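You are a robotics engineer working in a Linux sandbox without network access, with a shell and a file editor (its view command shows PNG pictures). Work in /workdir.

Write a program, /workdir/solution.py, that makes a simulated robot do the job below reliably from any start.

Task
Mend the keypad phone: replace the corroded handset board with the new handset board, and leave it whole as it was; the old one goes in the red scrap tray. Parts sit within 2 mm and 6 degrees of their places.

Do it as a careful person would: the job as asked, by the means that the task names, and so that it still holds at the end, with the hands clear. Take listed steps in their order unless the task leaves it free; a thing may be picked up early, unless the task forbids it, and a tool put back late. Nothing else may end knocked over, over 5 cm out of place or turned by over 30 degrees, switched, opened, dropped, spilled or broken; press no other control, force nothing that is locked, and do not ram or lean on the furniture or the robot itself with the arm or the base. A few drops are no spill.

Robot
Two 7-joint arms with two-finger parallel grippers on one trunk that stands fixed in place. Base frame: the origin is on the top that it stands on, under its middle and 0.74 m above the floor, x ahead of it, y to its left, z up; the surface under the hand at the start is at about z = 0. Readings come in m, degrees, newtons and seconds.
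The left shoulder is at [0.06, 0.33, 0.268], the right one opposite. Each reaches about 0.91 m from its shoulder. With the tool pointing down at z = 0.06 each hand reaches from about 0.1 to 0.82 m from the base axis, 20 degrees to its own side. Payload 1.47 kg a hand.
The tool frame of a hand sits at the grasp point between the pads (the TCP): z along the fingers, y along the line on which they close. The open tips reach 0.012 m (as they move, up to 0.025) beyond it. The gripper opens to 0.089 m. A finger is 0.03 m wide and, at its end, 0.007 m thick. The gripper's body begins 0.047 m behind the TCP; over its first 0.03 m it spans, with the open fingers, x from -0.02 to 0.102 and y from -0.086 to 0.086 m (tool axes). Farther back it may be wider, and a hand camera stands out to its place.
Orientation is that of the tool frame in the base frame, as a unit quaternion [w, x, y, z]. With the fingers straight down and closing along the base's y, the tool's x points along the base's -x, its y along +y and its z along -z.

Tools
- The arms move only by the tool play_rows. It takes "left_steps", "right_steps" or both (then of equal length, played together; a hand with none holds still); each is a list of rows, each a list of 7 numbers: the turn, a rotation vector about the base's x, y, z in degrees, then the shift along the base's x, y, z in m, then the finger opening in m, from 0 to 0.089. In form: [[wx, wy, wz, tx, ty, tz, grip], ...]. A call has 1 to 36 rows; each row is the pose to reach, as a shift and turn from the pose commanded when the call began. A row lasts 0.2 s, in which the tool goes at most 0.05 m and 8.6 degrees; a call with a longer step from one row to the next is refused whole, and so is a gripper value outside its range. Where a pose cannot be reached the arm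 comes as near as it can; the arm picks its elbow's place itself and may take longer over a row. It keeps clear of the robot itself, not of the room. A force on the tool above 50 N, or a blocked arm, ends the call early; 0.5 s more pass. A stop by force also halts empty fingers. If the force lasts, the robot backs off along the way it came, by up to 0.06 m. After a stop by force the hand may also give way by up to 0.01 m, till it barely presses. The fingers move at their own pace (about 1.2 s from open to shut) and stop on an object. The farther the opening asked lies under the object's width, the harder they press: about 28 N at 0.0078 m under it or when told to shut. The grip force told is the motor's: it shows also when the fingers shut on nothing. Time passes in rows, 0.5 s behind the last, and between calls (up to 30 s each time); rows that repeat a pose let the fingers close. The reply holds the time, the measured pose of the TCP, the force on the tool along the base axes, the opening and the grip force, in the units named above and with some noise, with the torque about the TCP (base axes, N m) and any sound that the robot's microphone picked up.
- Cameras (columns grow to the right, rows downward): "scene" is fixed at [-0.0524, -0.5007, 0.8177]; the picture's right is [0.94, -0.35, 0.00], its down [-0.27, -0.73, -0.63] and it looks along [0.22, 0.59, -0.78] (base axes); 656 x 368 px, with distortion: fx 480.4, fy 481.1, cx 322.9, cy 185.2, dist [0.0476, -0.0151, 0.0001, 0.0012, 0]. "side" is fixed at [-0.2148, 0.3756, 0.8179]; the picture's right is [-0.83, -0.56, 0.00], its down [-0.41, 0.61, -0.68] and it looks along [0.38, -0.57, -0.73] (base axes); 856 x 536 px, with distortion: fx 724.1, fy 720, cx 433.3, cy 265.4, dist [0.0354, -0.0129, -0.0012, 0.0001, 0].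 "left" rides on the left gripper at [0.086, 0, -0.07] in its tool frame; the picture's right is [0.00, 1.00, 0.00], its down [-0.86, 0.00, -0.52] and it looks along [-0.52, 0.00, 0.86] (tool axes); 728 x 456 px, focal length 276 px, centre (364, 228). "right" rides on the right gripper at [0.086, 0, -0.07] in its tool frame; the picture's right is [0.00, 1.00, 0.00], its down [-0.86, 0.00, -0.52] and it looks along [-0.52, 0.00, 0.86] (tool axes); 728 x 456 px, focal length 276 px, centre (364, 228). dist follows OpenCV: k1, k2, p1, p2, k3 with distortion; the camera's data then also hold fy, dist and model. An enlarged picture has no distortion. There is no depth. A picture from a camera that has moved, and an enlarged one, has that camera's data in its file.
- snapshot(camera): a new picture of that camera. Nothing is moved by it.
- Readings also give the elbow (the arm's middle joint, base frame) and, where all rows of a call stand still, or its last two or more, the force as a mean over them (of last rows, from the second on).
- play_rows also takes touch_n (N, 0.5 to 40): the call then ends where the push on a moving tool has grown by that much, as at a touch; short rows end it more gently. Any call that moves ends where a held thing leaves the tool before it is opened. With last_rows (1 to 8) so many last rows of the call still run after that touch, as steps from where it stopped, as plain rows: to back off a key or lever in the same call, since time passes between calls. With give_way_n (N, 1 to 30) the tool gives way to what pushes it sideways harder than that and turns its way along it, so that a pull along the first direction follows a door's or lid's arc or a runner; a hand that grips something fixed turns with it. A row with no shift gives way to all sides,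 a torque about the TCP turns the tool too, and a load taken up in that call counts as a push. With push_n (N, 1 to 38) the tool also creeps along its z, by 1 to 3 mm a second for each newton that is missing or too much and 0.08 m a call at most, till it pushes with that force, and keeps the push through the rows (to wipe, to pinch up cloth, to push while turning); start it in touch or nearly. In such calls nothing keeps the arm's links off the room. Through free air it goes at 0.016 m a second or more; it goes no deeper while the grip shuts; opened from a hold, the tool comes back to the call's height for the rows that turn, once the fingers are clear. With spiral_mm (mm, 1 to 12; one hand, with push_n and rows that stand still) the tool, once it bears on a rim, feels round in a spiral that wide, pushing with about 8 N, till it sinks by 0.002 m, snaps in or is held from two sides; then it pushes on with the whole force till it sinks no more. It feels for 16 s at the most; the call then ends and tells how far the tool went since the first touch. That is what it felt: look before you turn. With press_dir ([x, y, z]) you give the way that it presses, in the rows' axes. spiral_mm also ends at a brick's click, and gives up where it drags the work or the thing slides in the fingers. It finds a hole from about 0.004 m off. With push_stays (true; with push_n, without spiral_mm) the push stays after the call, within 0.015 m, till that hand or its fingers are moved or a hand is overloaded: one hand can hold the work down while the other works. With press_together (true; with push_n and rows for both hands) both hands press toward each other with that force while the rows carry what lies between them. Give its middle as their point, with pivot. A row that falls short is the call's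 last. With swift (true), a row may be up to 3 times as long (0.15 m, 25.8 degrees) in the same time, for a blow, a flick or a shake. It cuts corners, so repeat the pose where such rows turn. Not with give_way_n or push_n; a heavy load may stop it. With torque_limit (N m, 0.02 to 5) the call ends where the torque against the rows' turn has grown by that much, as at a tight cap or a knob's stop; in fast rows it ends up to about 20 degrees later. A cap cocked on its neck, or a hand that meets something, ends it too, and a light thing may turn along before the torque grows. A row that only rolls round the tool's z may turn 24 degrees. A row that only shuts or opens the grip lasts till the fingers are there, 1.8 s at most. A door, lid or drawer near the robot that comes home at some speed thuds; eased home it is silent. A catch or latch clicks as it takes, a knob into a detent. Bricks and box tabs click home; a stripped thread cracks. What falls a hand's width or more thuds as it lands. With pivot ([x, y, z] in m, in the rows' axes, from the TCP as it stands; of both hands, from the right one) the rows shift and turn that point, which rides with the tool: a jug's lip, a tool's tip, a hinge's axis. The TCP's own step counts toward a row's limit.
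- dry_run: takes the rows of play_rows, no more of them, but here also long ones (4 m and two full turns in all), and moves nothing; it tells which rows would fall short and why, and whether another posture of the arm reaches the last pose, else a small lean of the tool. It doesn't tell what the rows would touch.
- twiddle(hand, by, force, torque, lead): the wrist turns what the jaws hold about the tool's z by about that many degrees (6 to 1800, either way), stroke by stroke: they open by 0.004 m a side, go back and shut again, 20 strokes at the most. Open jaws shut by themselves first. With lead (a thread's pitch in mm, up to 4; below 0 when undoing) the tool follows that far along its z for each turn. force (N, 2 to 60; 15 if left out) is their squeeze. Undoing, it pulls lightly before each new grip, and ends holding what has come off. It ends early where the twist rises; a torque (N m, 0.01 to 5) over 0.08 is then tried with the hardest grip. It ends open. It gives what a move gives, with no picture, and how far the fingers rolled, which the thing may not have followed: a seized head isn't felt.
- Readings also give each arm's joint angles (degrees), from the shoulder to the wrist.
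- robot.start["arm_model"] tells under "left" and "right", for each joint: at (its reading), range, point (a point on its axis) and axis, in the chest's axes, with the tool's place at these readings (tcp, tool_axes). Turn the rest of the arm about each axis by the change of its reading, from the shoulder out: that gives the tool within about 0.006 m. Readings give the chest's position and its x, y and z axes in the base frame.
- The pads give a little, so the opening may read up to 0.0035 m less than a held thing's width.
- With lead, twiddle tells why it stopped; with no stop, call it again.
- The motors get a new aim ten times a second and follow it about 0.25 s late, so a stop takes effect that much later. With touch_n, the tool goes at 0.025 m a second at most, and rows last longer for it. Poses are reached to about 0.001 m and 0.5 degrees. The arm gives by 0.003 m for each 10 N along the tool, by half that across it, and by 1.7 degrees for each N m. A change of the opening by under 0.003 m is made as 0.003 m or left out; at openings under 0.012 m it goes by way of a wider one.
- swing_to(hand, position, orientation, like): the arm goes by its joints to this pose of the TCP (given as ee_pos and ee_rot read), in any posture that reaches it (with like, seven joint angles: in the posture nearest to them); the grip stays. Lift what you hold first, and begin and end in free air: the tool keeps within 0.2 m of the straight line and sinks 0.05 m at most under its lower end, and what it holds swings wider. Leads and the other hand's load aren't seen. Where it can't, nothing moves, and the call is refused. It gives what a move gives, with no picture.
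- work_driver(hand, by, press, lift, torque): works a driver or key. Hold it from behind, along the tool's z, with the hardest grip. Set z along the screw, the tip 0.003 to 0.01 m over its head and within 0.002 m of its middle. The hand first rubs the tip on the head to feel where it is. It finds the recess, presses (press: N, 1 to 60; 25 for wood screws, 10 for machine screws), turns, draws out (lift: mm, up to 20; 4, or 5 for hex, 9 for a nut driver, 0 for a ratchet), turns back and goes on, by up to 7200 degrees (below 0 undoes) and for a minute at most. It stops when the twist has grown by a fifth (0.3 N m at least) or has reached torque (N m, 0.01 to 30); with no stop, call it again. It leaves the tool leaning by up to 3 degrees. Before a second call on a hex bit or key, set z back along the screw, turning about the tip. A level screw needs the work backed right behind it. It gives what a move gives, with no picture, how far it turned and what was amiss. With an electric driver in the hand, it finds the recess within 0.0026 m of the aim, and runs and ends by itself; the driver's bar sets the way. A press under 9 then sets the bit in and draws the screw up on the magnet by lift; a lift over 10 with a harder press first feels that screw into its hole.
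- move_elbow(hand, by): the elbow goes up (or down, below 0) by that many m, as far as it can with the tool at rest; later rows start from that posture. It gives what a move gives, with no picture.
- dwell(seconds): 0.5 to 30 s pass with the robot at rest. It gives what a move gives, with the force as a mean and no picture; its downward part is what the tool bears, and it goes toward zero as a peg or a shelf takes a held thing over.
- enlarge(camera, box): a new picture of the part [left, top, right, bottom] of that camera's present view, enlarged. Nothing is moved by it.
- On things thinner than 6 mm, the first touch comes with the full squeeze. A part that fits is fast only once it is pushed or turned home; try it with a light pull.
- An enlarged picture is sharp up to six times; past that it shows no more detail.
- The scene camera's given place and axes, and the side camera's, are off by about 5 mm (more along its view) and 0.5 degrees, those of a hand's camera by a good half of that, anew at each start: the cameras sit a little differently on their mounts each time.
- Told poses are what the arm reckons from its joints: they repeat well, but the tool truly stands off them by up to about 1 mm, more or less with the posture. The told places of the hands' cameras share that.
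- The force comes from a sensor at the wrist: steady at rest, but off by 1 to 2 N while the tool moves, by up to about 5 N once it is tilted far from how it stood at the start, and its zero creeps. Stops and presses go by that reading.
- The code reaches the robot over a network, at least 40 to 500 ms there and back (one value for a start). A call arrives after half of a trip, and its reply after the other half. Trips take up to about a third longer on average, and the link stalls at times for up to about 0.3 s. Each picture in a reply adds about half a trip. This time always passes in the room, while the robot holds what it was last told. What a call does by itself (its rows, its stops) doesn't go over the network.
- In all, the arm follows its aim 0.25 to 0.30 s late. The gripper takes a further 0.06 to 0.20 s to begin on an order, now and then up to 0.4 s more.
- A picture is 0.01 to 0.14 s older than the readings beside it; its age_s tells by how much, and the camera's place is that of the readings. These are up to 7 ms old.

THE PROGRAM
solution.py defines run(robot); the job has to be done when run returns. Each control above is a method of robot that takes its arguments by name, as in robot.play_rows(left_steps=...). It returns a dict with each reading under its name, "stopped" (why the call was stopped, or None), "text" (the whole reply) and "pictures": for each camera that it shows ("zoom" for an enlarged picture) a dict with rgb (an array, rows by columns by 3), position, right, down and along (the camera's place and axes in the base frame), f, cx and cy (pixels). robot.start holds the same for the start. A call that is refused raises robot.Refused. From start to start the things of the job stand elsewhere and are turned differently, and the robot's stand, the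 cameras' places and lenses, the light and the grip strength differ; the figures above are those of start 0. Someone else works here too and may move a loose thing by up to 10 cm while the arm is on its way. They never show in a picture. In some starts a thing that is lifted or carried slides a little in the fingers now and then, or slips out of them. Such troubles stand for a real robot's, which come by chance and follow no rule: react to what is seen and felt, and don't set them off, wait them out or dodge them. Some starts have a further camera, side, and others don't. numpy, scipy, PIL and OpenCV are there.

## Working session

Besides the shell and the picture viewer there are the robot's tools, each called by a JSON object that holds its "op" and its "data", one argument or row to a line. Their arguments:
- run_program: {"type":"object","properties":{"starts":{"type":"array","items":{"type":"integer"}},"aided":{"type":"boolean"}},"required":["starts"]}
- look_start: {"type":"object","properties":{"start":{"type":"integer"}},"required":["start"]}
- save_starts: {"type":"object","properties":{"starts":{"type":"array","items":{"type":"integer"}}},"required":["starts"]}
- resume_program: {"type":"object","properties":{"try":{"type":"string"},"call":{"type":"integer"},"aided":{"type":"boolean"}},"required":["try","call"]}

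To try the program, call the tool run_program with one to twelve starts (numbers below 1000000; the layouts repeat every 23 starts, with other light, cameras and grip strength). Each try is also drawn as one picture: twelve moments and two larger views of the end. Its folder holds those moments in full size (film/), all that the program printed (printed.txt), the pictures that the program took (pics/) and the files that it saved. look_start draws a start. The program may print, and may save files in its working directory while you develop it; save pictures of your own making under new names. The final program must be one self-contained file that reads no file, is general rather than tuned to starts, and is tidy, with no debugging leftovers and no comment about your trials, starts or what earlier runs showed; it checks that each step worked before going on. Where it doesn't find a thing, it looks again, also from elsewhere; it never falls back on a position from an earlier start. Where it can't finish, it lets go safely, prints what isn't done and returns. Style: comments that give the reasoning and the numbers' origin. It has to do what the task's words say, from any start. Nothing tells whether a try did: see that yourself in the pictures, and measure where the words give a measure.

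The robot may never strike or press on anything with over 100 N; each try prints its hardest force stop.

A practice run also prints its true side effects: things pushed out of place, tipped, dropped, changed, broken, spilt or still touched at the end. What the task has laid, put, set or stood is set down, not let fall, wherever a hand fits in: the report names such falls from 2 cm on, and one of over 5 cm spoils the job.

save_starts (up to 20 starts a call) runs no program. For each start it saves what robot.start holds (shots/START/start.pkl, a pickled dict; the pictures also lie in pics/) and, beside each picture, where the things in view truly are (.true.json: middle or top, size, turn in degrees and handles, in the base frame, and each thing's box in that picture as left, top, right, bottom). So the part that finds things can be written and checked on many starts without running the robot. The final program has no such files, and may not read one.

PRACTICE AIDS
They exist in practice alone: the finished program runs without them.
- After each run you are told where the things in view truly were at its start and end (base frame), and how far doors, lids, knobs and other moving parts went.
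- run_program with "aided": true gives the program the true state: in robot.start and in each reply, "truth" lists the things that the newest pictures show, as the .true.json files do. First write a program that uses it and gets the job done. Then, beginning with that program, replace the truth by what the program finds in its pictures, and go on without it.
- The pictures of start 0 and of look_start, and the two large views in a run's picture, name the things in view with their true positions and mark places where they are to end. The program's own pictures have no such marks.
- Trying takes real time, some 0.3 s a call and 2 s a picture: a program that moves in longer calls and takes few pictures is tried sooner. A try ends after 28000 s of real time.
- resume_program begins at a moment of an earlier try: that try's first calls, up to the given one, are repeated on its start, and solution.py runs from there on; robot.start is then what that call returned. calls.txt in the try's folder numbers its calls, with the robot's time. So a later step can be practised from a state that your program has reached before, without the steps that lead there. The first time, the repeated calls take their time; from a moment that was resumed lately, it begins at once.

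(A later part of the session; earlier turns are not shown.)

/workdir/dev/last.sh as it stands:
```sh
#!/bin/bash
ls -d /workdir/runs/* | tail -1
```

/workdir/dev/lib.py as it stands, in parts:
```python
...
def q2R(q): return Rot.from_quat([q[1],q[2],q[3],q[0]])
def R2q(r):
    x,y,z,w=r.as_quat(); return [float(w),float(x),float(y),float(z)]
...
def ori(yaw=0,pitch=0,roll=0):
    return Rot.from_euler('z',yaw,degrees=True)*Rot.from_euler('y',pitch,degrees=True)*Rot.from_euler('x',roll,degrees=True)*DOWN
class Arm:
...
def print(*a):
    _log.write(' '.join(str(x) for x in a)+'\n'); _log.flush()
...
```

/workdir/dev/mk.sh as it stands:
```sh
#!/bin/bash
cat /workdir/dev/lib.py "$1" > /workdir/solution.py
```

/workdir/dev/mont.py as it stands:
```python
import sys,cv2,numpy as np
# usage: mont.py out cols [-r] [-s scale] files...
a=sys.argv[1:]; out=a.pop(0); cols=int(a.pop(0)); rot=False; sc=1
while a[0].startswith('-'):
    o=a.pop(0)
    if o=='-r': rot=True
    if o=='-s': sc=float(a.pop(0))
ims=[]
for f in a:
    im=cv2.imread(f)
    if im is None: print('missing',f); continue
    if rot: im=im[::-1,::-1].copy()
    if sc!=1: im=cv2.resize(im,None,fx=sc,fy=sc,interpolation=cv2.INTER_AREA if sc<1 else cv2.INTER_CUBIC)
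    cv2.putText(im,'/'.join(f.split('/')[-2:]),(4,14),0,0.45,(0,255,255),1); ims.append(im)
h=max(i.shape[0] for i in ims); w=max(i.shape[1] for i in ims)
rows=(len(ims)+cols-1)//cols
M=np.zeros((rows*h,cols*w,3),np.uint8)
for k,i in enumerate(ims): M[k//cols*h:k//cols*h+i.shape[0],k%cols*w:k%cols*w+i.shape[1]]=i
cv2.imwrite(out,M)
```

{"op": "run_program", "data": {
  "starts": [0,1,2,3]
}}

```text
start 0: the program ran to its end; ended at 108 s after 81 calls; force stops 0; side effects: none; picture: runs/008_start0/film.png
truly, at the start (base frame, m): new handset board middle [0.108, -0.139, 0.015], turned -98.0 degrees; keypad middle [0.163, 0.0, 0.031], turned -90.0 degrees; small display middle [0.211, 0.0, 0.029], turned -90.0 degrees; front cover middle [0.19, 0.0, 0.029], turned -90.0 degrees; scrap top [0.27, -0.207, 0.006], turned -84.0 degrees; leaflet middle [0.486, 0.122, 0.133], turned -89.0 degrees; red scrap tray middle [0.27, -0.207, 0.015], turned -84.0 degrees; washer middle [0.247, -0.447, 0.015], turned -90.0 degrees; washer middle [0.247, -0.492, 0.015], turned -90.0 degrees; clamp jaw middle [0.18, -0.451, 0.015], turned -90.0 degrees; purple board rest middle [0.103, -0.176, 0.008], turned -98.0 degrees; cream cover rest middle [0.185, 0.185, 0.008], turned -90.0 degrees; thumb nut middle [0.247, -0.56, 0.014], turned -90.0 degrees; grey clamp rest middle [0.185, -0.515, 0.008], turned -90.0 degrees
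truly, at the end (base frame, m): new handset board middle [0.108, -0.139, 0.015], turned -98.0 degrees; keypad middle [0.163, 0.0, 0.031], turned -90.0 degrees; small display middle [0.211, 0.0, 0.029], turned -90.0 degrees; receiver capsule middle [0.239, 0.0, 0.029], turned -90.0 degrees; front cover middle [0.19, 0.0, 0.029], turned -90.0 degrees; scrap top [0.27, -0.207, 0.006], turned -84.0 degrees; cream cover rest middle [0.185, 0.185, 0.008], turned -90.0 degrees; purple board rest middle [0.103, -0.176, 0.008], turned -98.0 degrees; red scrap tray middle [0.27, -0.207, 0.015], turned -84.0 degrees; leaflet middle [0.486, 0.122, 0.133], turned -89.0 degrees; brown return box right front ear middle [0.271, 0.631, 0.002], turned to -0.0 degrees (shut 90.0, open 0.0); mended orange phone middle [0.15, 0.465, 0.008], turned -90.0 degrees; brown return box inner wall middle [0.15, 0.577, 0.002], turned to -0.0 degrees (shut 90.0, open 0.0); brown return box wall top middle [0.15, 0.605, 0.002], turned to -0.0 degrees (shut 90.0, open 0.0); leaflet middle [0.469, 0.8, 0.133], turned -90.0 degrees; brown return box front wall middle [0.15, 0.632, 0.002], turned to -0.0 degrees (shut 90.0, open 0.0)
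truly, parts that move: brown return box right front ear turns from 90 (shut) to 0 (open) degrees: -0 at the start, -0 to -0 on the way, -0 at the end; brown return box inner wall turns from 90 (shut) to 0 (open) degrees: -0 at the start, -0 to -0 on the way, -0 at the end; brown return box wall top turns from 90 (shut) to 0 (open) degrees: -0 at the start, -0 to -0 on the way, -0 at the end; brown return box front wall turns from 90 (shut) to 0 (open) degrees: -0 at the start, -0 to -0 on the way, -0 at the end; brown return box right side turns from 90 (shut) to 0 (open) degrees: 0 at the start, 0 to 0 on the way, 0 at the end

start 1: the program ran to its end; ended at 105 s after 81 calls; force stops 0; side effects: none; picture: runs/008_start1/film.png
truly, at the start (base frame, m): new handset board middle [0.102, -0.14, 0.015], turned -89.0 degrees; keypad middle [0.163, 0.0, 0.031], turned -90.0 degrees; small display middle [0.211, 0.0, 0.029], turned -90.0 degrees; front cover middle [0.19, 0.0, 0.029], turned -90.0 degrees; scrap top [0.267, -0.162, 0.006], turned -110.0 degrees; leaflet middle [0.475, -0.034, 0.133], turned -97.0 degrees; red scrap tray middle [0.267, -0.162, 0.015], turned -110.0 degrees; washer middle [0.247, -0.447, 0.015], turned -90.0 degrees; cream cover rest middle [0.185, 0.185, 0.008], turned -90.0 degrees; washer middle [0.247, -0.492, 0.015], turned -90.0 degrees; clamp jaw middle [0.18, -0.451, 0.015], turned -90.0 degrees; purple board rest middle [0.103, -0.178, 0.008], turned -89.0 degrees
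truly, at the end (base frame, m): new handset board middle [0.102, -0.14, 0.015], turned -89.0 degrees; keypad middle [0.163, 0.0, 0.031], turned -90.0 degrees; small display middle [0.211, 0.0, 0.029], turned -90.0 degrees; receiver capsule middle [0.239, 0.0, 0.029], turned -90.0 degrees; front cover middle [0.19, 0.0, 0.029], turned -90.0 degrees; scrap top [0.267, -0.162, 0.006], turned -110.0 degrees; red scrap tray middle [0.267, -0.162, 0.015], turned -110.0 degrees; cream cover rest middle [0.185, 0.185, 0.008], turned -90.0 degrees; purple board rest middle [0.103, -0.178, 0.008], turned -89.0 degrees; leaflet middle [0.475, -0.034, 0.133], turned -97.0 degrees; brown return box right front ear middle [0.271, 0.631, 0.002], turned to -0.0 degrees (shut 90.0, open 0.0); mended orange phone middle [0.15, 0.465, 0.008], turned -90.0 degrees; brown return box inner wall middle [0.15, 0.577, 0.002], turned to -0.0 degrees (shut 90.0, open 0.0); leaflet middle [0.469, 0.8, 0.133], turned -90.0 degrees; brown return box front wall middle [0.15, 0.632, 0.002], turned to -0.0 degrees (shut 90.0, open 0.0); brown return box right side middle [0.271, 0.731, 0.002], turned to 0.0 degrees (shut 90.0, open 0.0)
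truly, parts that move: brown return box right front ear turns from 90 (shut) to 0 (open) degrees: -0 at the start, -0 to -0 on the way, -0 at the end; brown return box inner wall turns from 90 (shut) to 0 (open) degrees: -0 at the start, -0 to -0 on the way, -0 at the end; brown return box wall top turns from 90 (shut) to 0 (open) degrees: -0 at the start, -0 to -0 on the way, -0 at the end; brown return box front wall turns from 90 (shut) to 0 (open) degrees: -0 at the start, -0 to -0 on the way, -0 at the end; brown return box right side turns from 90 (shut) to 0 (open) degrees: 0 at the start, 0 to 0 on the way, 0 at the end

start 2: the program ran to its end; ended at 91 s after 81 calls; force stops 0; side effects: none; picture: runs/008_start2/film.png
truly, at the start (base frame, m): new handset board middle [0.055, -0.126, 0.015], turned -69.0 degrees; keypad middle [0.163, 0.0, 0.031], turned -90.0 degrees; small display middle [0.211, 0.0, 0.029], turned -90.0 degrees; front cover middle [0.19, 0.0, 0.029], turned -90.0 degrees; scrap top [0.273, -0.203, 0.006], turned -111.0 degrees; leaflet middle [0.501, -0.071, 0.133], turned -93.0 degrees; red scrap tray middle [0.273, -0.203, 0.015], turned -111.0 degrees; clamp jaw middle [0.18, -0.451, 0.015], turned -90.0 degrees; cream cover rest middle [0.185, 0.185, 0.008], turned -90.0 degrees; grey clamp rest middle [0.185, -0.515, 0.008], turned -90.0 degrees; leaflet middle [0.469, -0.74, 0.133], turned -90.0 degrees
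truly, at the end (base frame, m): new handset board middle [0.055, -0.126, 0.015], turned -69.0 degrees; keypad middle [0.163, 0.0, 0.031], turned -90.0 degrees; small display middle [0.211, 0.0, 0.029], turned -90.0 degrees; receiver capsule middle [0.239, 0.0, 0.029], turned -90.0 degrees; front cover middle [0.19, 0.0, 0.029], turned -90.0 degrees; scrap top [0.273, -0.203, 0.006], turned -111.0 degrees; cream cover rest middle [0.185, 0.185, 0.008], turned -90.0 degrees; purple board rest middle [0.069, -0.161, 0.008], turned -69.0 degrees; red scrap tray middle [0.273, -0.203, 0.015], turned -111.0 degrees; leaflet middle [0.501, -0.071, 0.133], turned -93.0 degrees
truly, parts that move: brown return box right front ear turns from 90 (shut) to 0 (open) degrees: -0 at the start, -0 to -0 on the way, -0 at the end; brown return box inner wall turns from 90 (shut) to 0 (open) degrees: -0 at the start, -0 to -0 on the way, -0 at the end; brown return box front wall turns from 90 (shut) to 0 (open) degrees: -0 at the start, -0 to -0 on the way, -0 at the end; brown return box right side turns from 90 (shut) to 0 (open) degrees: 0 at the start, 0 to 0 on the way, 0 at the end

start 3: the program ran to its end; ended at 78 s after 81 calls; force stops 0; side effects: none; picture: runs/008_start3/film.png
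truly, at the start (base frame, m): new handset board middle [0.095, -0.132, 0.015], turned -100.0 degrees; keypad middle [0.163, 0.0, 0.031], turned -90.0 degrees; small display middle [0.211, 0.0, 0.029], turned -90.0 degrees; front cover middle [0.19, 0.0, 0.029], turned -90.0 degrees; scrap top [0.258, -0.142, 0.006], turned -64.0 degrees; leaflet middle [0.486, 0.099, 0.133], turned -88.0 degrees; red scrap tray middle [0.258, -0.142, 0.015], turned -64.0 degrees; cream cover rest middle [0.185, 0.185, 0.008], turned -90.0 degrees; washer middle [0.247, -0.447, 0.015], turned -90.0 degrees; clamp jaw middle [0.18, -0.451, 0.015], turned -90.0 degrees; purple board rest middle [0.089, -0.169, 0.008], turned -100.0 degrees
truly, at the end (base frame, m): new handset board middle [0.095, -0.132, 0.015], turned -100.0 degrees; keypad middle [0.163, 0.0, 0.031], turned -90.0 degrees; small display middle [0.211, 0.0, 0.029], turned -90.0 degrees; receiver capsule middle [0.239, 0.0, 0.029], turned -90.0 degrees; front cover middle [0.19, 0.0, 0.029], turned -90.0 degrees; scrap top [0.258, -0.142, 0.006], turned -64.0 degrees; red scrap tray middle [0.258, -0.142, 0.015], turned -64.0 degrees; cream cover rest middle [0.185, 0.185, 0.008], turned -90.0 degrees; purple board rest middle [0.089, -0.169, 0.008], turned -100.0 degrees; leaflet middle [0.486, 0.099, 0.133], turned -88.0 degrees; brown return box right front ear middle [0.271, 0.631, 0.002], turned to -0.0 degrees (shut 90.0, open 0.0); mended orange phone middle [0.15, 0.465, 0.008], turned -90.0 degrees; brown return box inner wall middle [0.15, 0.577, 0.002], turned to -0.0 degrees (shut 90.0, open 0.0); brown return box wall top middle [0.15, 0.605, 0.002], turned to -0.0 degrees (shut 90.0, open 0.0);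 leaflet middle [0.469, 0.8, 0.133], turned -90.0 degrees; brown return box front wall middle [0.15, 0.632, 0.002], turned to -0.0 degrees (shut 90.0, open 0.0)
truly, parts that move: brown return box right front ear turns from 90 (shut) to 0 (open) degrees: -0 at the start, -0 to -0 on the way, -0 at the end; brown return box inner wall turns from 90 (shut) to 0 (open) degrees: -0 at the start, -0 to -0 on the way, -0 at the end; brown return box wall top turns from 90 (shut) to 0 (open) degrees: -0 at the start, -0 to -0 on the way, -0 at the end; brown return box front wall turns from 90 (shut) to 0 (open) degrees: -0 at the start, -0 to -0 on the way, -0 at the end; brown return box right side turns from 90 (shut) to 0 (open) degrees: 0 at the start, 0 to 0 on the way, 0 at the end
```

```bash
cd /workdir/runs; ls; for d in 008_start0 009_start1; do cut -d'F' -f1 $d/log.txt > /tmp/$d.txt; done; paste /tmp/008_start0.txt /tmp/009_start1.txt;  cd 009_start1; python3 ../../dev/mont.py ../../pics/m.png 4 -s 0.6 z0[0-7].png f*[0-9].png
```

```text
003_start0
004_start0
005_start0
006_start0
007_start0
008_start0
008_start1
008_start2
008_start3
swing 12.6 [0.2002, -0.0203, 0.2202] [0.11, 0.11, 0.34] 	
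at 69.9 [0.1897, 0.0004, 0.0695] [-0.34, -0.11, -0.57] 	
[0.1903 0.     0.07  ] 71.0 [0.1897, 0.0003, 0.0698] [-0.23, -0.11, -0.57] 	
[0.1906 0.     0.07  ] 72.2 [0.1907, -0.0002, 0.0697] [-0.23, -0.11, -0.57] 	
[0.1909 0.     0.07  ] 73.3 [0.1906, -0.0001, 0.0697] [-0.23, -0.11, -0.57] 	
[0.1906 0.     0.07  ] 74.5 [0.1906, -0.0001, 0.0697] [-0.23, -0.11, -0.57] 	
[0.1903 0.     0.07  ] 75.6 [0.1906, -0.0001, 0.0697] [-0.23, -0.11, -0.57] 	
[0.19 0.   0.07] 76.8 [0.1897, 0.0003, 0.0696] [-0.23, -0.11, -0.57] 	
[0.1897 0.     0.07  ] 77.9 [0.1897, 0.0003, 0.0696] [-0.23, -0.11, -0.57] 	
[0.1897 0.0003 0.07  ] 79.1 [0.1897, 0.0003, 0.0696] [-0.23, -0.11, -0.57] 	
[0.1897 0.0006 0.07  ] 80.3 [0.1897, 0.0003, 0.0696] [-0.23, -0.11, -0.57] 	
[0.1897 0.0009 0.07  ] 81.4 [0.1899, 0.0015, 0.0697] [-0.23, -0.11, -0.57] 	
[0.1897 0.0006 0.07  ] 82.6 [0.1899, 0.0014, 0.0697] [-0.23, -0.11, -0.57] 	
[0.1897 0.0003 0.07  ] 83.8 [0.1897, 0.0002, 0.0694] [-0.23, -0.11, -0.57] 	
[0.1897 0.     0.07  ] 85.0 [0.1897, 0.0003, 0.0695] [-0.23, -0.11, -0.57] 	
[ 0.1897 -0.0003  0.07  ] 86.2 [0.1897, 0.0003, 0.0695] [-0.23, -0.11, -0.57] 	
[ 0.1897 -0.0003  0.0697] 87.3 [0.1897, 0.0003, 0.0695] [-0.23, -0.11, -0.57] 	
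[ 0.1897 -0.0003  0.0694] 88.4 [0.1897, 0.0003, 0.0695] [-0.23, -0.11, -0.57] 	
[ 0.1897 -0.0003  0.0691] 89.6 [0.1896, 0.0002, 0.0684] [-0.23, -0.11, -0.57] 	
[ 0.1897 -0.0003  0.0694] 90.8 [0.1896, 0.0002, 0.0695] [-0.23, -0.11, -0.57] 	
[ 0.1897 -0.0003  0.0697] 91.9 [0.1896, 0.0002, 0.0694] [-0.23, -0.11, -0.57] 	
[ 0.1897 -0.0003  0.07  ] 93.0 [0.1896, 0.0002, 0.0694] [-0.23, -0.11, -0.57] 	
[ 0.1897 -0.0003  0.0703] 94.1 [0.1896, 0.0002, 0.0694] [-0.23, -0.11, -0.57] 	
yaw 0.15 95.3 [0.1896, 0.0001, 0.0709] [-0.23, -0.11, -0.11] 	
yaw 0.30 96.4 [0.1896, 0.0001, 0.0708] [-0.23, -0.11, -0.11] 	
yaw 0.45 97.5 [0.1896, 0.0001, 0.0708] [-0.23, -0.11, -0.11] 	
yaw 0.30 98.7 [0.1896, 0.0001, 0.0708] [-0.23, -0.11, -0.11] 	
yaw 0.15 99.8 [0.1896, 0.0001, 0.0708] [-0.23, -0.11, -0.11] 	
yaw 0.00 101.0 [0.1896, 0.0001, 0.0708] [-0.23, -0.11, -0.11] 	
pitch 0.15 102.1 [0.1896, 0.0001, 0.0708] [-0.23, -0.11, -0.11] 	
pitch 0.30 103.3 [0.1896, 0.0001, 0.0708] [-0.23, -0.11, -0.11] 	
pitch 0.45 104.4 [0.1895, 0.0001, 0.0707] [-0.34, -0.57, -0.57] 	
pitch 0.30 105.5 [0.1895, 0.0001, 0.0707] [-0.34, -0.57, -0.57] 	
pitch 0.15 106.7 [0.1897, 0.0001, 0.0707] [-0.23, -0.11, -0.46] 	
pitch 0.00 107.8 [0.1896, 0.0001, 0.0707] [-0.23, -0.11, -0.57] 	cut: 009_start1/log.txt: No such file or directory
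bash: cd: 009_start1: No such file or directory
python3.13: can't open file '/workdir/runs/../../dev/mont.py': [Errno 2] No such file or directory
```

View /workdir/pics/m.png

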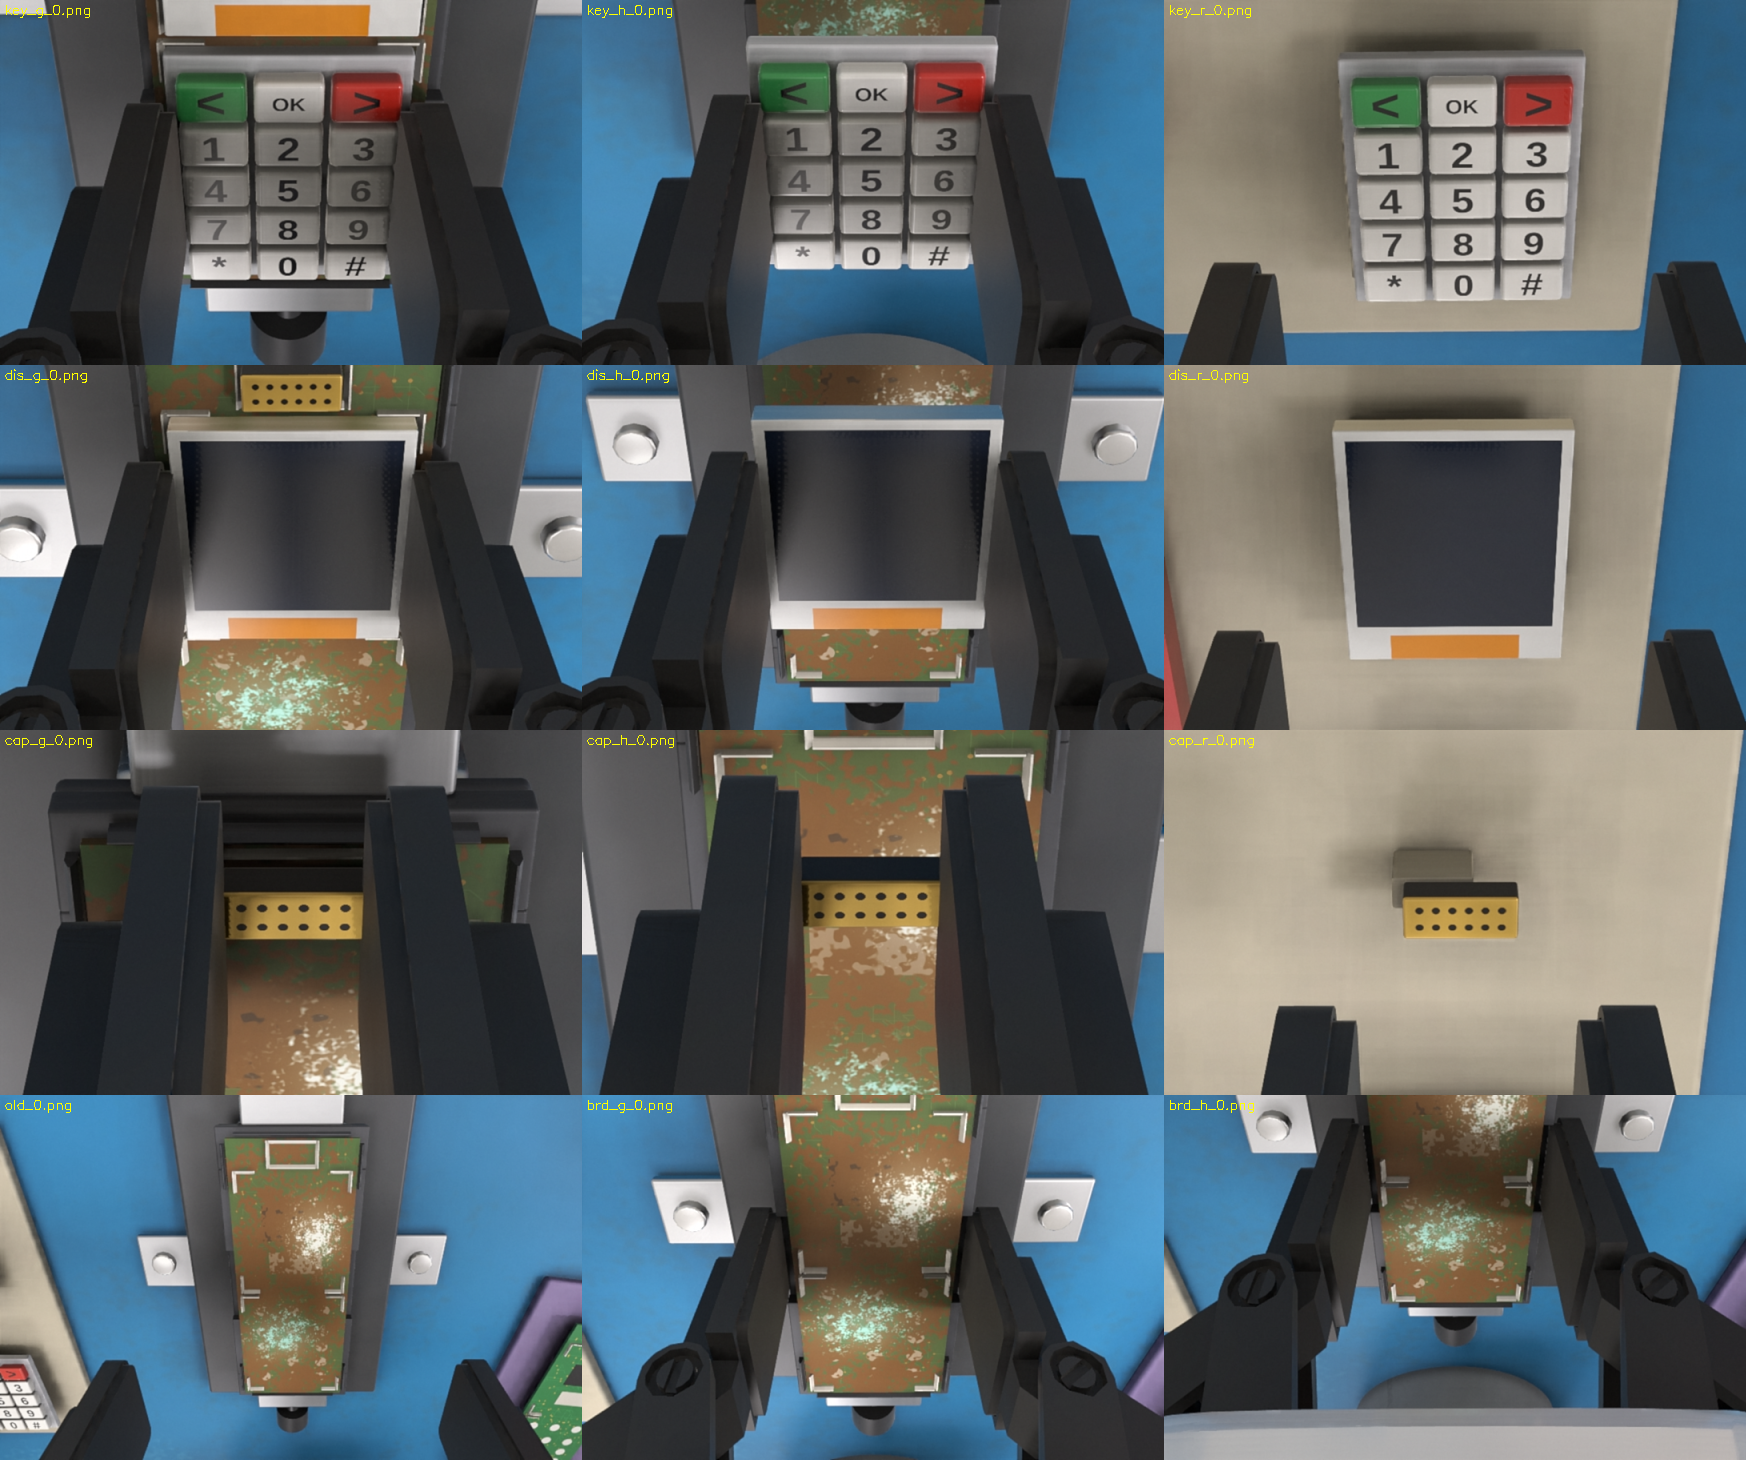

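```bash
cd /workdir; cat > dev/e7.py <<'E'
def run(robot):
    R=Arm(robot,'right'); R.g=0.02; R.p=np.array([0.19,0,0.07]); R.R=ori(180)
    rng=np.random.default_rng(0)
    def mv(p,r,n,hold=0,**kw):
        d=np.array(p)-R.p; w=(r*R.R.inv()).as_rotvec(degrees=True)
        rows=[[*(w*min(i,n)/n),*(d*min(i,n)/n),R.g] for i in range(1,n+1+hold)]
        o=robot.play_rows(right_steps=[[float(x) for x in q] for q in rows],**kw); R.p=np.array(p); R.R=r
        return np.r_[(np.array(o['right_ee_pos'])-p)*1000,(q2R(o['right_ee_rot'])*r.inv()).as_rotvec(degrees=True)]
    np.set_printoptions(precision=2,suppress=True,linewidth=200)
    for name,dz,dyaw,n,hold,kw in [('z2',0.002,0,1,0,{}),('z3',0.003,0,1,0,{}),('z3h',0.003,0,1,3,{}),('z6',0.006,0,1,0,{}),('z6y2',0.006,2,1,0,{}),('z3y1',0.003,1,1,0,{}),('z12',0.012,4,1,0,{}),('z12/4',0.012,4,4,0,{}),('z4/8',0.004,0,8,0,{}),('z6t',0.006,0,2,0,dict(touch_n=3))]:
        E=[];U=[]
        for k in range(6):
            p=np.array([0.19,0,0.07])+rng.uniform(-1,1,3)*0.0005; r=ori(180+rng.uniform(-.3,.3),rng.uniform(-.3,.3))
            U.append(mv(p+[0,0,dz],Rot.from_euler('z',dyaw,degrees=True)*r,1))
            E.append(mv(p,r,n,hold,**kw))
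        E=np.array(E);U=np.array(U)
        print(name,'mean',E.mean(0),'sd',E.std(0),'| up mean',U.mean(0),'sd',U.std(0))
        if name in('z3','z6y2','z4/8'): print(np.c_[U,E])
E
dev/mk.sh dev/e7.py; cd runs/008_start1;  python3 ../../dev/mont.py ../../pics/m.png 4 -s 0.5 z0[0-7].png f*[0-9].png
```

```text
(no output)
```

{"op": "resume_program", "data": {
  "try": "008_start0",
  "call": 81
}}

```text
start 0: the program ran to its end; ended at 263 s after 120 calls; force stops 0; side effects: none; picture: runs/009_start0/film.png
truly, at the start (base frame, m): new handset board middle [0.108, -0.139, 0.015], turned -98.0 degrees; keypad middle [0.163, 0.0, 0.031], turned -90.0 degrees; small display middle [0.211, 0.0, 0.029], turned -90.0 degrees; front cover middle [0.19, 0.0, 0.029], turned -90.0 degrees; scrap top [0.27, -0.207, 0.006], turned -84.0 degrees; leaflet middle [0.486, 0.122, 0.133], turned -89.0 degrees; red scrap tray middle [0.27, -0.207, 0.015], turned -84.0 degrees; washer middle [0.247, -0.447, 0.015], turned -90.0 degrees; washer middle [0.247, -0.492, 0.015], turned -90.0 degrees; clamp jaw middle [0.18, -0.451, 0.015], turned -90.0 degrees; purple board rest middle [0.103, -0.176, 0.008], turned -98.0 degrees; cream cover rest middle [0.185, 0.185, 0.008], turned -90.0 degrees; thumb nut middle [0.247, -0.56, 0.014], turned -90.0 degrees; grey clamp rest middle [0.185, -0.515, 0.008], turned -90.0 degrees
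truly, at the end (base frame, m): new handset board middle [0.108, -0.139, 0.015], turned -98.0 degrees; keypad middle [0.163, 0.0, 0.031], turned -90.0 degrees; small display middle [0.211, 0.0, 0.029], turned -90.0 degrees; receiver capsule middle [0.239, 0.0, 0.029], turned -90.0 degrees; front cover middle [0.19, 0.0, 0.029], turned -90.0 degrees; scrap top [0.27, -0.207, 0.006], turned -84.0 degrees; cream cover rest middle [0.185, 0.185, 0.008], turned -90.0 degrees; purple board rest middle [0.103, -0.176, 0.008], turned -98.0 degrees; red scrap tray middle [0.27, -0.207, 0.015], turned -84.0 degrees; leaflet middle [0.486, 0.122, 0.133], turned -89.0 degrees; brown return box right front ear middle [0.271, 0.631, 0.002], turned to -0.0 degrees (shut 90.0, open 0.0); mended orange phone middle [0.15, 0.465, 0.008], turned -90.0 degrees; brown return box inner wall middle [0.15, 0.577, 0.002], turned to -0.0 degrees (shut 90.0, open 0.0); brown return box wall top middle [0.15, 0.605, 0.002], turned to -0.0 degrees (shut 90.0, open 0.0); leaflet middle [0.469, 0.8, 0.133], turned -90.0 degrees; brown return box front wall middle [0.15, 0.632, 0.002], turned to -0.0 degrees (shut 90.0, open 0.0)
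truly, parts that move: brown return box right front ear turns from 90 (shut) to 0 (open) degrees: -0 at the start, -0 to -0 on the way, -0 at the end; brown return box inner wall turns from 90 (shut) to 0 (open) degrees: -0 at the start, -0 to -0 on the way, -0 at the end; brown return box wall top turns from 90 (shut) to 0 (open) degrees: -0 at the start, -0 to -0 on the way, -0 at the end; brown return box front wall turns from 90 (shut) to 0 (open) degrees: -0 at the start, -0 to -0 on the way, -0 at the end; brown return box right side turns from 90 (shut) to 0 (open) degrees: 0 at the start, 0 to 0 on the way, 0 at the end
```

```bash
cd $(/workdir/dev/last.sh); pwd; cat log.txt
```

```text
/workdir/runs/009_start0
z2 mean [-0.34  0.11 -0.29 -0.19  0.   -0.34] sd [0.44 0.28 0.2  0.05 0.1  0.14] | up mean [-0.39  0.22  0.03 -0.15  0.   -0.34] sd [0.4  0.24 0.14 0.05 0.1  0.14]
z3 mean [-0.18  0.3   0.1  -0.13 -0.18 -0.36] sd [0.27 0.24 0.42 0.04 0.15 0.07] | up mean [-0.35  0.25 -0.   -0.11 -0.16 -0.32] sd [0.33 0.21 0.22 0.   0.14 0.09]
[[-0.39  0.61 -0.44 -0.11 -0.1  -0.25 -0.49  0.41  0.56 -0.11 -0.1  -0.25]
 [-0.21  0.21 -0.09 -0.11 -0.2  -0.37 -0.21  0.51  0.31 -0.11 -0.31 -0.37]
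 [-0.47  0.38  0.21 -0.12 -0.18 -0.48 -0.47  0.38 -0.19 -0.12 -0.18 -0.48]
 [ 0.21 -0.03  0.18 -0.11  0.09 -0.32  0.11 -0.03 -0.22 -0.11  0.09 -0.32]
 [-0.89  0.26  0.02 -0.12 -0.21 -0.19  0.21 -0.04 -0.48 -0.23 -0.21 -0.31]
 [-0.35  0.05  0.1  -0.12 -0.38 -0.3  -0.25  0.55  0.6  -0.12 -0.38 -0.41]]
z3h mean [-0.07  0.17  0.16 -0.11 -0.16 -0.42] sd [0.35 0.19 0.33 0.   0.11 0.11] | up mean [-0.05  0.09  0.15 -0.11 -0.16 -0.4 ] sd [0.24 0.21 0.29 0.   0.11 0.12]
z6 mean [-0.32  0.04  0.27 -0.23 -0.05 -0.32] sd [0.23 0.33 0.2  0.   0.2  0.03] | up mean [-0.22  0.21  0.1  -0.11 -0.05 -0.31] sd [0.28 0.47 0.25 0.   0.19 0.05]
z6y2 mean [-0.32  0.21  0.3  -0.23 -0.17 -0.19] sd [0.41 0.22 0.22 0.07 0.12 0.09] | up mean [-0.31  0.31  0.07 -0.19 -0.17 -0.37] sd [0.37 0.36 0.12 0.06 0.12 0.17]
[[-0.54  0.07 -0.07 -0.11 -0.26 -0.66 -0.64  0.37  0.43 -0.23 -0.26 -0.15]
 [-0.24  0.81 -0.03 -0.11 -0.24 -0.28 -0.44  0.11  0.27 -0.12 -0.24 -0.35]
 [ 0.11 -0.15  0.09 -0.22 -0.25 -0.43  0.21 -0.05 -0.11 -0.23 -0.24 -0.15]
 [-0.51  0.78  0.17 -0.22 -0.2  -0.1  -0.91  0.08  0.47 -0.34 -0.19 -0.16]
 [-0.85  0.21  0.25 -0.23 -0.17 -0.41 -0.35  0.61  0.55 -0.23 -0.17 -0.25]
 [ 0.19  0.16 -0.02 -0.23  0.08 -0.35  0.19  0.16  0.18 -0.23  0.08 -0.06]]
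z3y1 mean [-0.21  0.15 -0.06 -0.17 -0.03 -0.34] sd [0.23 0.22 0.33 0.06 0.14 0.16] | up mean [-0.23  0.22  0.21 -0.17 -0.05 -0.38] sd [0.2  0.29 0.22 0.06 0.11 0.08]
z12 mean [-0.37 -0.24  0.05 -0.19 -0.07 -0.34] sd [0.26 0.2  0.18 0.09 0.09 0.11] | up mean [-0.24 -0.    0.33 -0.09 -0.13 -0.41] sd [0.29 0.29 0.22 0.1  0.09 0.05]
z12/4 mean [-0.29  0.18  0.07 -0.1  -0.06 -0.3 ] sd [0.25 0.38 0.26 0.08 0.12 0.16] | up mean [-0.39  0.09  0.39 -0.02 -0.1  -0.4 ] sd [0.36 0.23 0.37 0.1  0.13 0.15]
z4/8 mean [-0.32  0.09  0.3   0.04 -0.16 -0.43] sd [0.37 0.18 0.27 0.05 0.11 0.15] | up mean [-0.38  0.2  -0.03  0.04 -0.16 -0.41] sd [0.31 0.24 0.29 0.05 0.11 0.16]
[[-0.48  0.54  0.2   0.   -0.16 -0.45 -0.58  0.24 -0.1   0.   -0.16 -0.45]
 [-0.    0.24 -0.21  0.   -0.14 -0.2   0.1   0.24  0.39  0.   -0.14 -0.2 ]
 [-0.18  0.47 -0.09  0.   -0.35 -0.63  0.12  0.27  0.51  0.   -0.35 -0.63]
 [-0.72  0.12  0.41  0.   -0.17 -0.58 -0.72  0.02  0.21  0.   -0.17 -0.58]
 [-0.1  -0.12  0.    0.11  0.03 -0.29 -0.1  -0.22  0.7   0.11  0.03 -0.29]
 [-0.82 -0.04 -0.51  0.11 -0.19 -0.29 -0.72 -0.04  0.09  0.11 -0.19 -0.4 ]]
z6t mean [-0.57  0.39  0.36 -0.04 -0.15 -0.43] sd [0.35 0.22 0.31 0.11 0.12 0.14] | up mean [-0.37  0.23  0.27 -0.02 -0.15 -0.45] sd [0.48 0.29 0.24 0.1  0.12 0.11]
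```

View /workdir/pics/m.png

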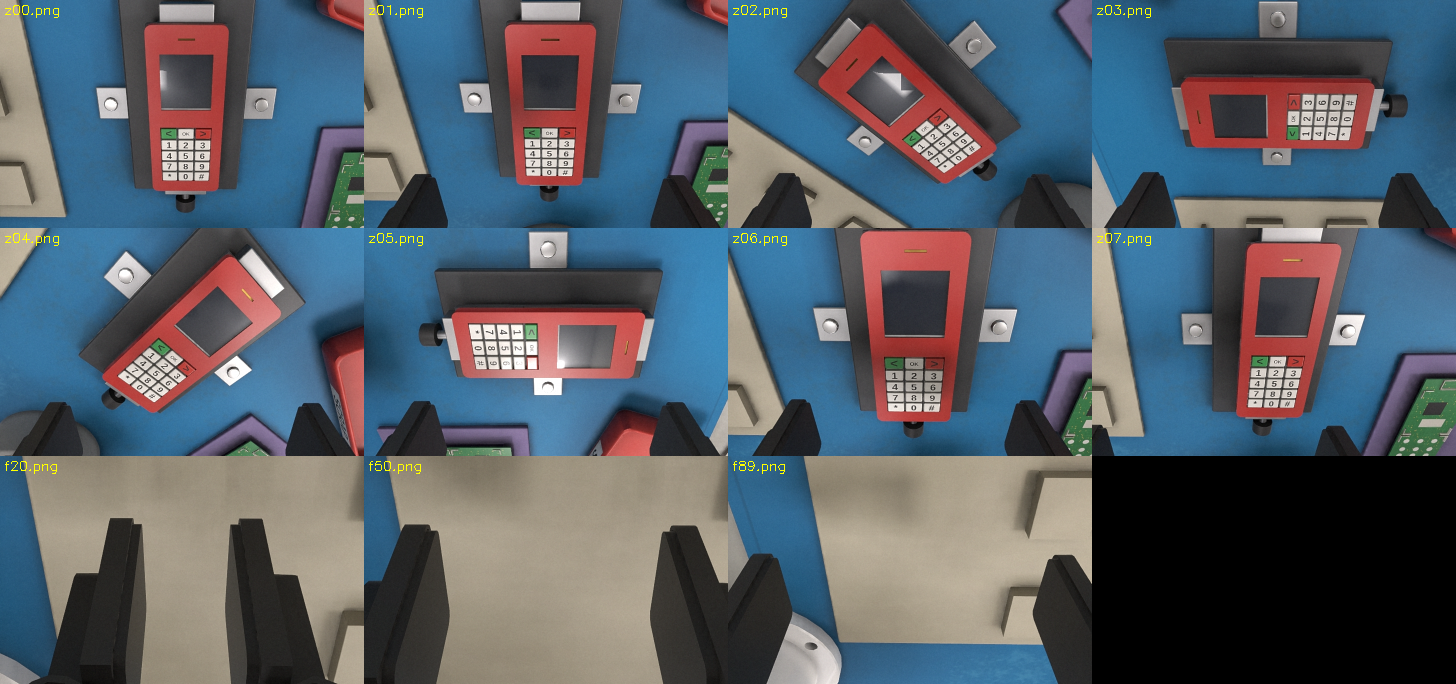

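```bash
cd /workdir; cat > dev/e8.py <<'E'
def run(robot):
    R=Arm(robot,'right'); R.g=0.02; R.p=np.array([0.19,0,0.07]); R.R=ori(180)
    rng=np.random.default_rng(0)
    def mv(p,r,n=1,hold=0,**kw):
        d=np.array(p)-R.p; w=(r*R.R.inv()).as_rotvec(degrees=True)
        rows=[[*(w*min(i,n)/n),*(d*min(i,n)/n),R.g] for i in range(1,n+1+hold)]
        o=robot.play_rows(right_steps=[[float(x) for x in q] for q in rows],**kw); R.p=np.array(p); R.R=r
        return np.r_[(np.array(o['right_ee_pos'])-[0.19,0,0.07])*1000,(q2R(o['right_ee_rot'])*ori(180).inv()).as_rotvec(degrees=True)]
    np.set_printoptions(precision=1,suppress=True,linewidth=250)
    P=np.array([0.19,0,0.07])
    for ax in (0,1):
        seq=list(np.arange(0,4.01,0.25))+list(np.arange(3.75,-0.01,-0.25))
        A=np.array([mv(P+np.eye(3)[ax]*s/1000,ori(180)) for s in seq])
        print('cmd',np.array(seq)); print(A[:,:3].T)
    seq=[]
    for j in (1.5,2,2.5,3,3.5,4,4.5,5,6,7,8,10): seq+=[j,0]
    A=np.array([mv(P+np.eye(3)[0]*s/1000,ori(180)) for s in seq])
    print('cmd',np.array(seq)); print(A[:,:3].T)
    np.set_printoptions(precision=2)
    for k in range(8):
        p=P+rng.uniform(-1,1,3)*0.001; r=ori(180+rng.uniform(-.5,.5))
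        o=robot.swing_to(hand='right',position=[float(x) for x in p],orientation=R2q(r),like=robot.start['right_joint angles'])
        print('swing',o['clock'],np.r_[(np.array(o['right_ee_pos'])-p)*1000,(q2R(o['right_ee_rot'])*r.inv()).as_rotvec(degrees=True)])
        R.p=p;R.R=r
        e=mv(p-[0,0,0.004],r,4); e[:3]-=(p-P-[0,0,0.004])*1000; print('   then down',e)
E
dev/mk.sh dev/e8.py
```

```text
(no output)
```

{"op": "resume_program", "data": {
  "try": "008_start0",
  "call": 81
}}

```text
start 0: the program ran to its end; ended at 235 s after 106 calls; force stops 0; side effects: none; picture: runs/010_start0/film.png
truly, at the start (base frame, m): new handset board middle [0.108, -0.139, 0.015], turned -98.0 degrees; keypad middle [0.163, 0.0, 0.031], turned -90.0 degrees; small display middle [0.211, 0.0, 0.029], turned -90.0 degrees; front cover middle [0.19, 0.0, 0.029], turned -90.0 degrees; scrap top [0.27, -0.207, 0.006], turned -84.0 degrees; leaflet middle [0.486, 0.122, 0.133], turned -89.0 degrees; red scrap tray middle [0.27, -0.207, 0.015], turned -84.0 degrees; washer middle [0.247, -0.447, 0.015], turned -90.0 degrees; washer middle [0.247, -0.492, 0.015], turned -90.0 degrees; clamp jaw middle [0.18, -0.451, 0.015], turned -90.0 degrees; purple board rest middle [0.103, -0.176, 0.008], turned -98.0 degrees; cream cover rest middle [0.185, 0.185, 0.008], turned -90.0 degrees; thumb nut middle [0.247, -0.56, 0.014], turned -90.0 degrees; grey clamp rest middle [0.185, -0.515, 0.008], turned -90.0 degrees
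truly, at the end (base frame, m): new handset board middle [0.108, -0.139, 0.015], turned -98.0 degrees; keypad middle [0.163, 0.0, 0.031], turned -90.0 degrees; small display middle [0.211, 0.0, 0.029], turned -90.0 degrees; receiver capsule middle [0.239, 0.0, 0.029], turned -90.0 degrees; front cover middle [0.19, 0.0, 0.029], turned -90.0 degrees; scrap top [0.27, -0.207, 0.006], turned -84.0 degrees; cream cover rest middle [0.185, 0.185, 0.008], turned -90.0 degrees; purple board rest middle [0.103, -0.176, 0.008], turned -98.0 degrees; red scrap tray middle [0.27, -0.207, 0.015], turned -84.0 degrees; leaflet middle [0.486, 0.122, 0.133], turned -89.0 degrees; brown return box right front ear middle [0.271, 0.631, 0.002], turned to -0.0 degrees (shut 90.0, open 0.0); mended orange phone middle [0.15, 0.465, 0.008], turned -90.0 degrees; brown return box inner wall middle [0.15, 0.577, 0.002], turned to -0.0 degrees (shut 90.0, open 0.0); brown return box wall top middle [0.15, 0.605, 0.002], turned to -0.0 degrees (shut 90.0, open 0.0); leaflet middle [0.469, 0.8, 0.133], turned -90.0 degrees; brown return box front wall middle [0.15, 0.632, 0.002], turned to -0.0 degrees (shut 90.0, open 0.0)
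truly, parts that move: brown return box right front ear turns from 90 (shut) to 0 (open) degrees: -0 at the start, -0 to -0 on the way, -0 at the end; brown return box inner wall turns from 90 (shut) to 0 (open) degrees: -0 at the start, -0 to -0 on the way, -0 at the end; brown return box wall top turns from 90 (shut) to 0 (open) degrees: -0 at the start, -0 to -0 on the way, -0 at the end; brown return box front wall turns from 90 (shut) to 0 (open) degrees: -0 at the start, -0 to -0 on the way, -0 at the end
```

```bash
cd $(/workdir/dev/last.sh); pwd; cat log.txt
```

```text
/workdir/runs/010_start0
cmd [0.  0.2 0.5 0.8 1.  1.2 1.5 1.8 2.  2.2 2.5 2.8 3.  3.2 3.5 3.8 4.  3.8 3.5 3.2 3.  2.8 2.5 2.2 2.  1.8 1.5 1.2 1.  0.8 0.5 0.2 0. ]
[[-0.4 -0.4 -0.4  0.6  0.5  0.5  1.6  1.5  1.8  1.8  2.8  2.7  2.7  3.8  3.7  3.7  3.7  3.7  3.7  3.7  2.7  2.7  2.7  2.7  1.9  2.   2.   1.4  0.4  0.5  0.5 -0.5 -0.5]
 [ 0.4  0.4  0.4 -0.1  0.   0.  -0.6 -0.6  0.5  0.4  0.1  0.1  0.1 -0.3 -0.2 -0.2 -0.2 -0.2 -0.2 -0.2  0.  -0.1 -0.1 -0.1  0.6  0.6  0.6 -0.5 -0.1 -0.1 -0.1  0.3  0.3]
 [ 0.7  0.7  0.7  0.6  0.6  0.6  0.4  0.4  0.4  0.3  0.3  0.3  0.3  0.3  0.3  0.3  0.3  0.3  0.3  0.3  0.4  0.4  0.3  0.3  0.1  0.1  0.1  0.   0.1  0.2  0.1  0.2  0.2]]
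cmd [0.  0.2 0.5 0.8 1.  1.2 1.5 1.8 2.  2.2 2.5 2.8 3.  3.2 3.5 3.8 4.  3.8 3.5 3.2 3.  2.8 2.5 2.2 2.  1.8 1.5 1.2 1.  0.8 0.5 0.2 0. ]
[[-0.5 -0.5 -0.5 -0.5 -0.5 -0.1 -0.1 -0.1 -0.1 -0.1 -0.7 -0.6 -0.6 -0.6 -0.5 -0.5 -0.5 -0.5 -0.5 -0.8 -0.8 -0.8 -0.8 -0.8 -0.1 -0.2 -0.2 -0.2 -0.2 -0.6 -0.6 -0.6 -0.6]
 [ 0.3  0.3  0.3  0.3  0.3  1.2  1.1  1.1  1.1  1.1  2.8  2.7  2.7  2.7  3.3  3.2  3.2  3.2  3.2  2.5  2.5  2.5  2.5  2.5  1.1  1.1  1.1  1.1  1.1  0.3  0.4  0.4  0.4]
 [ 0.2  0.2  0.2  0.2  0.2 -0.1 -0.1 -0.1 -0.1 -0.1 -0.1 -0.1 -0.1 -0.1  0.   0.   0.   0.   0.   0.   0.   0.   0.   0.  -0.2 -0.2 -0.2 -0.2 -0.2 -0.1 -0.1 -0.1 -0.1]]
cmd [ 1.5  0.   2.   0.   2.5  0.   3.   0.   3.5  0.   4.   0.   4.5  0.   5.   0.   6.   0.   7.   0.   8.   0.  10.   0. ]
[[ 0.5 -0.5  1.7 -0.7  1.7 -0.7  2.3 -1.   2.7 -0.6  3.8 -0.9  3.8 -0.7  4.2 -0.5  5.4 -0.1  6.5 -0.4  7.5 -0.1  9.6 -0.1]
 [ 0.1  0.3 -0.5  0.4  0.4  0.2 -0.   0.   0.   0.  -0.4 -0.1 -0.4  0.1 -0.5  0.1  0.1 -0.1  0.   0.2 -0.2 -0.5 -0.2  0.1]
 [-0.2 -0.3 -0.5 -0.2 -0.4 -0.3 -0.5 -0.5 -0.5  0.4  0.4  0.4  0.5  0.3  0.3  0.2  0.3  0.3  0.2  0.2  0.   0.1 -0.1 -0.2]]
swing 212.9 [-0.37  0.56 -0.28 -0.23 -0.11 -0.09]
   then down [-0.77 -0.34  0.42 -0.23 -0.11 -0.57]
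swing 215.8 [-0.03  0.77  0.19 -0.11 -0.11 -0.11]
   then down [-0.33 -0.33 -0.31 -0.23 -0.11  0.11]
swing 218.8 [ 0.11 -0.27  0.17 -0.12 -0.11  0.04]
   then down [ 0.51 -0.07  0.47 -0.23 -0.11 -0.46]
swing 221.7 [ 0.19 -0.27 -0.06 -0.11 -0.11 -0.13]
   then down [ 0.09  0.03  0.14 -0.23 -0.11 -0.46]
swing 224.7 [ 0.47  0.02  0.3  -0.11 -0.11 -0.38]
   then down [ 0.17 -0.08  0.3  -0.23 -0.11 -0.46]
swing 227.6 [-0.46  0.25 -0.14 -0.11 -0.11 -0.03]
   then down [-0.16  0.55  0.16 -0.23 -0.11  0.11]
swing 230.4 [-0.43  0.43  0.11 -0.23 -0.12  0.21]
   then down [-0.23  0.33 -0.69 -0.23 -0.11  0.57]
swing 233.4 [-0.27  0.4   0.22 -0.11 -0.11  0.23]
   then down [-0.27 -0.    0.12 -0.23 -0.11  0.23]
```

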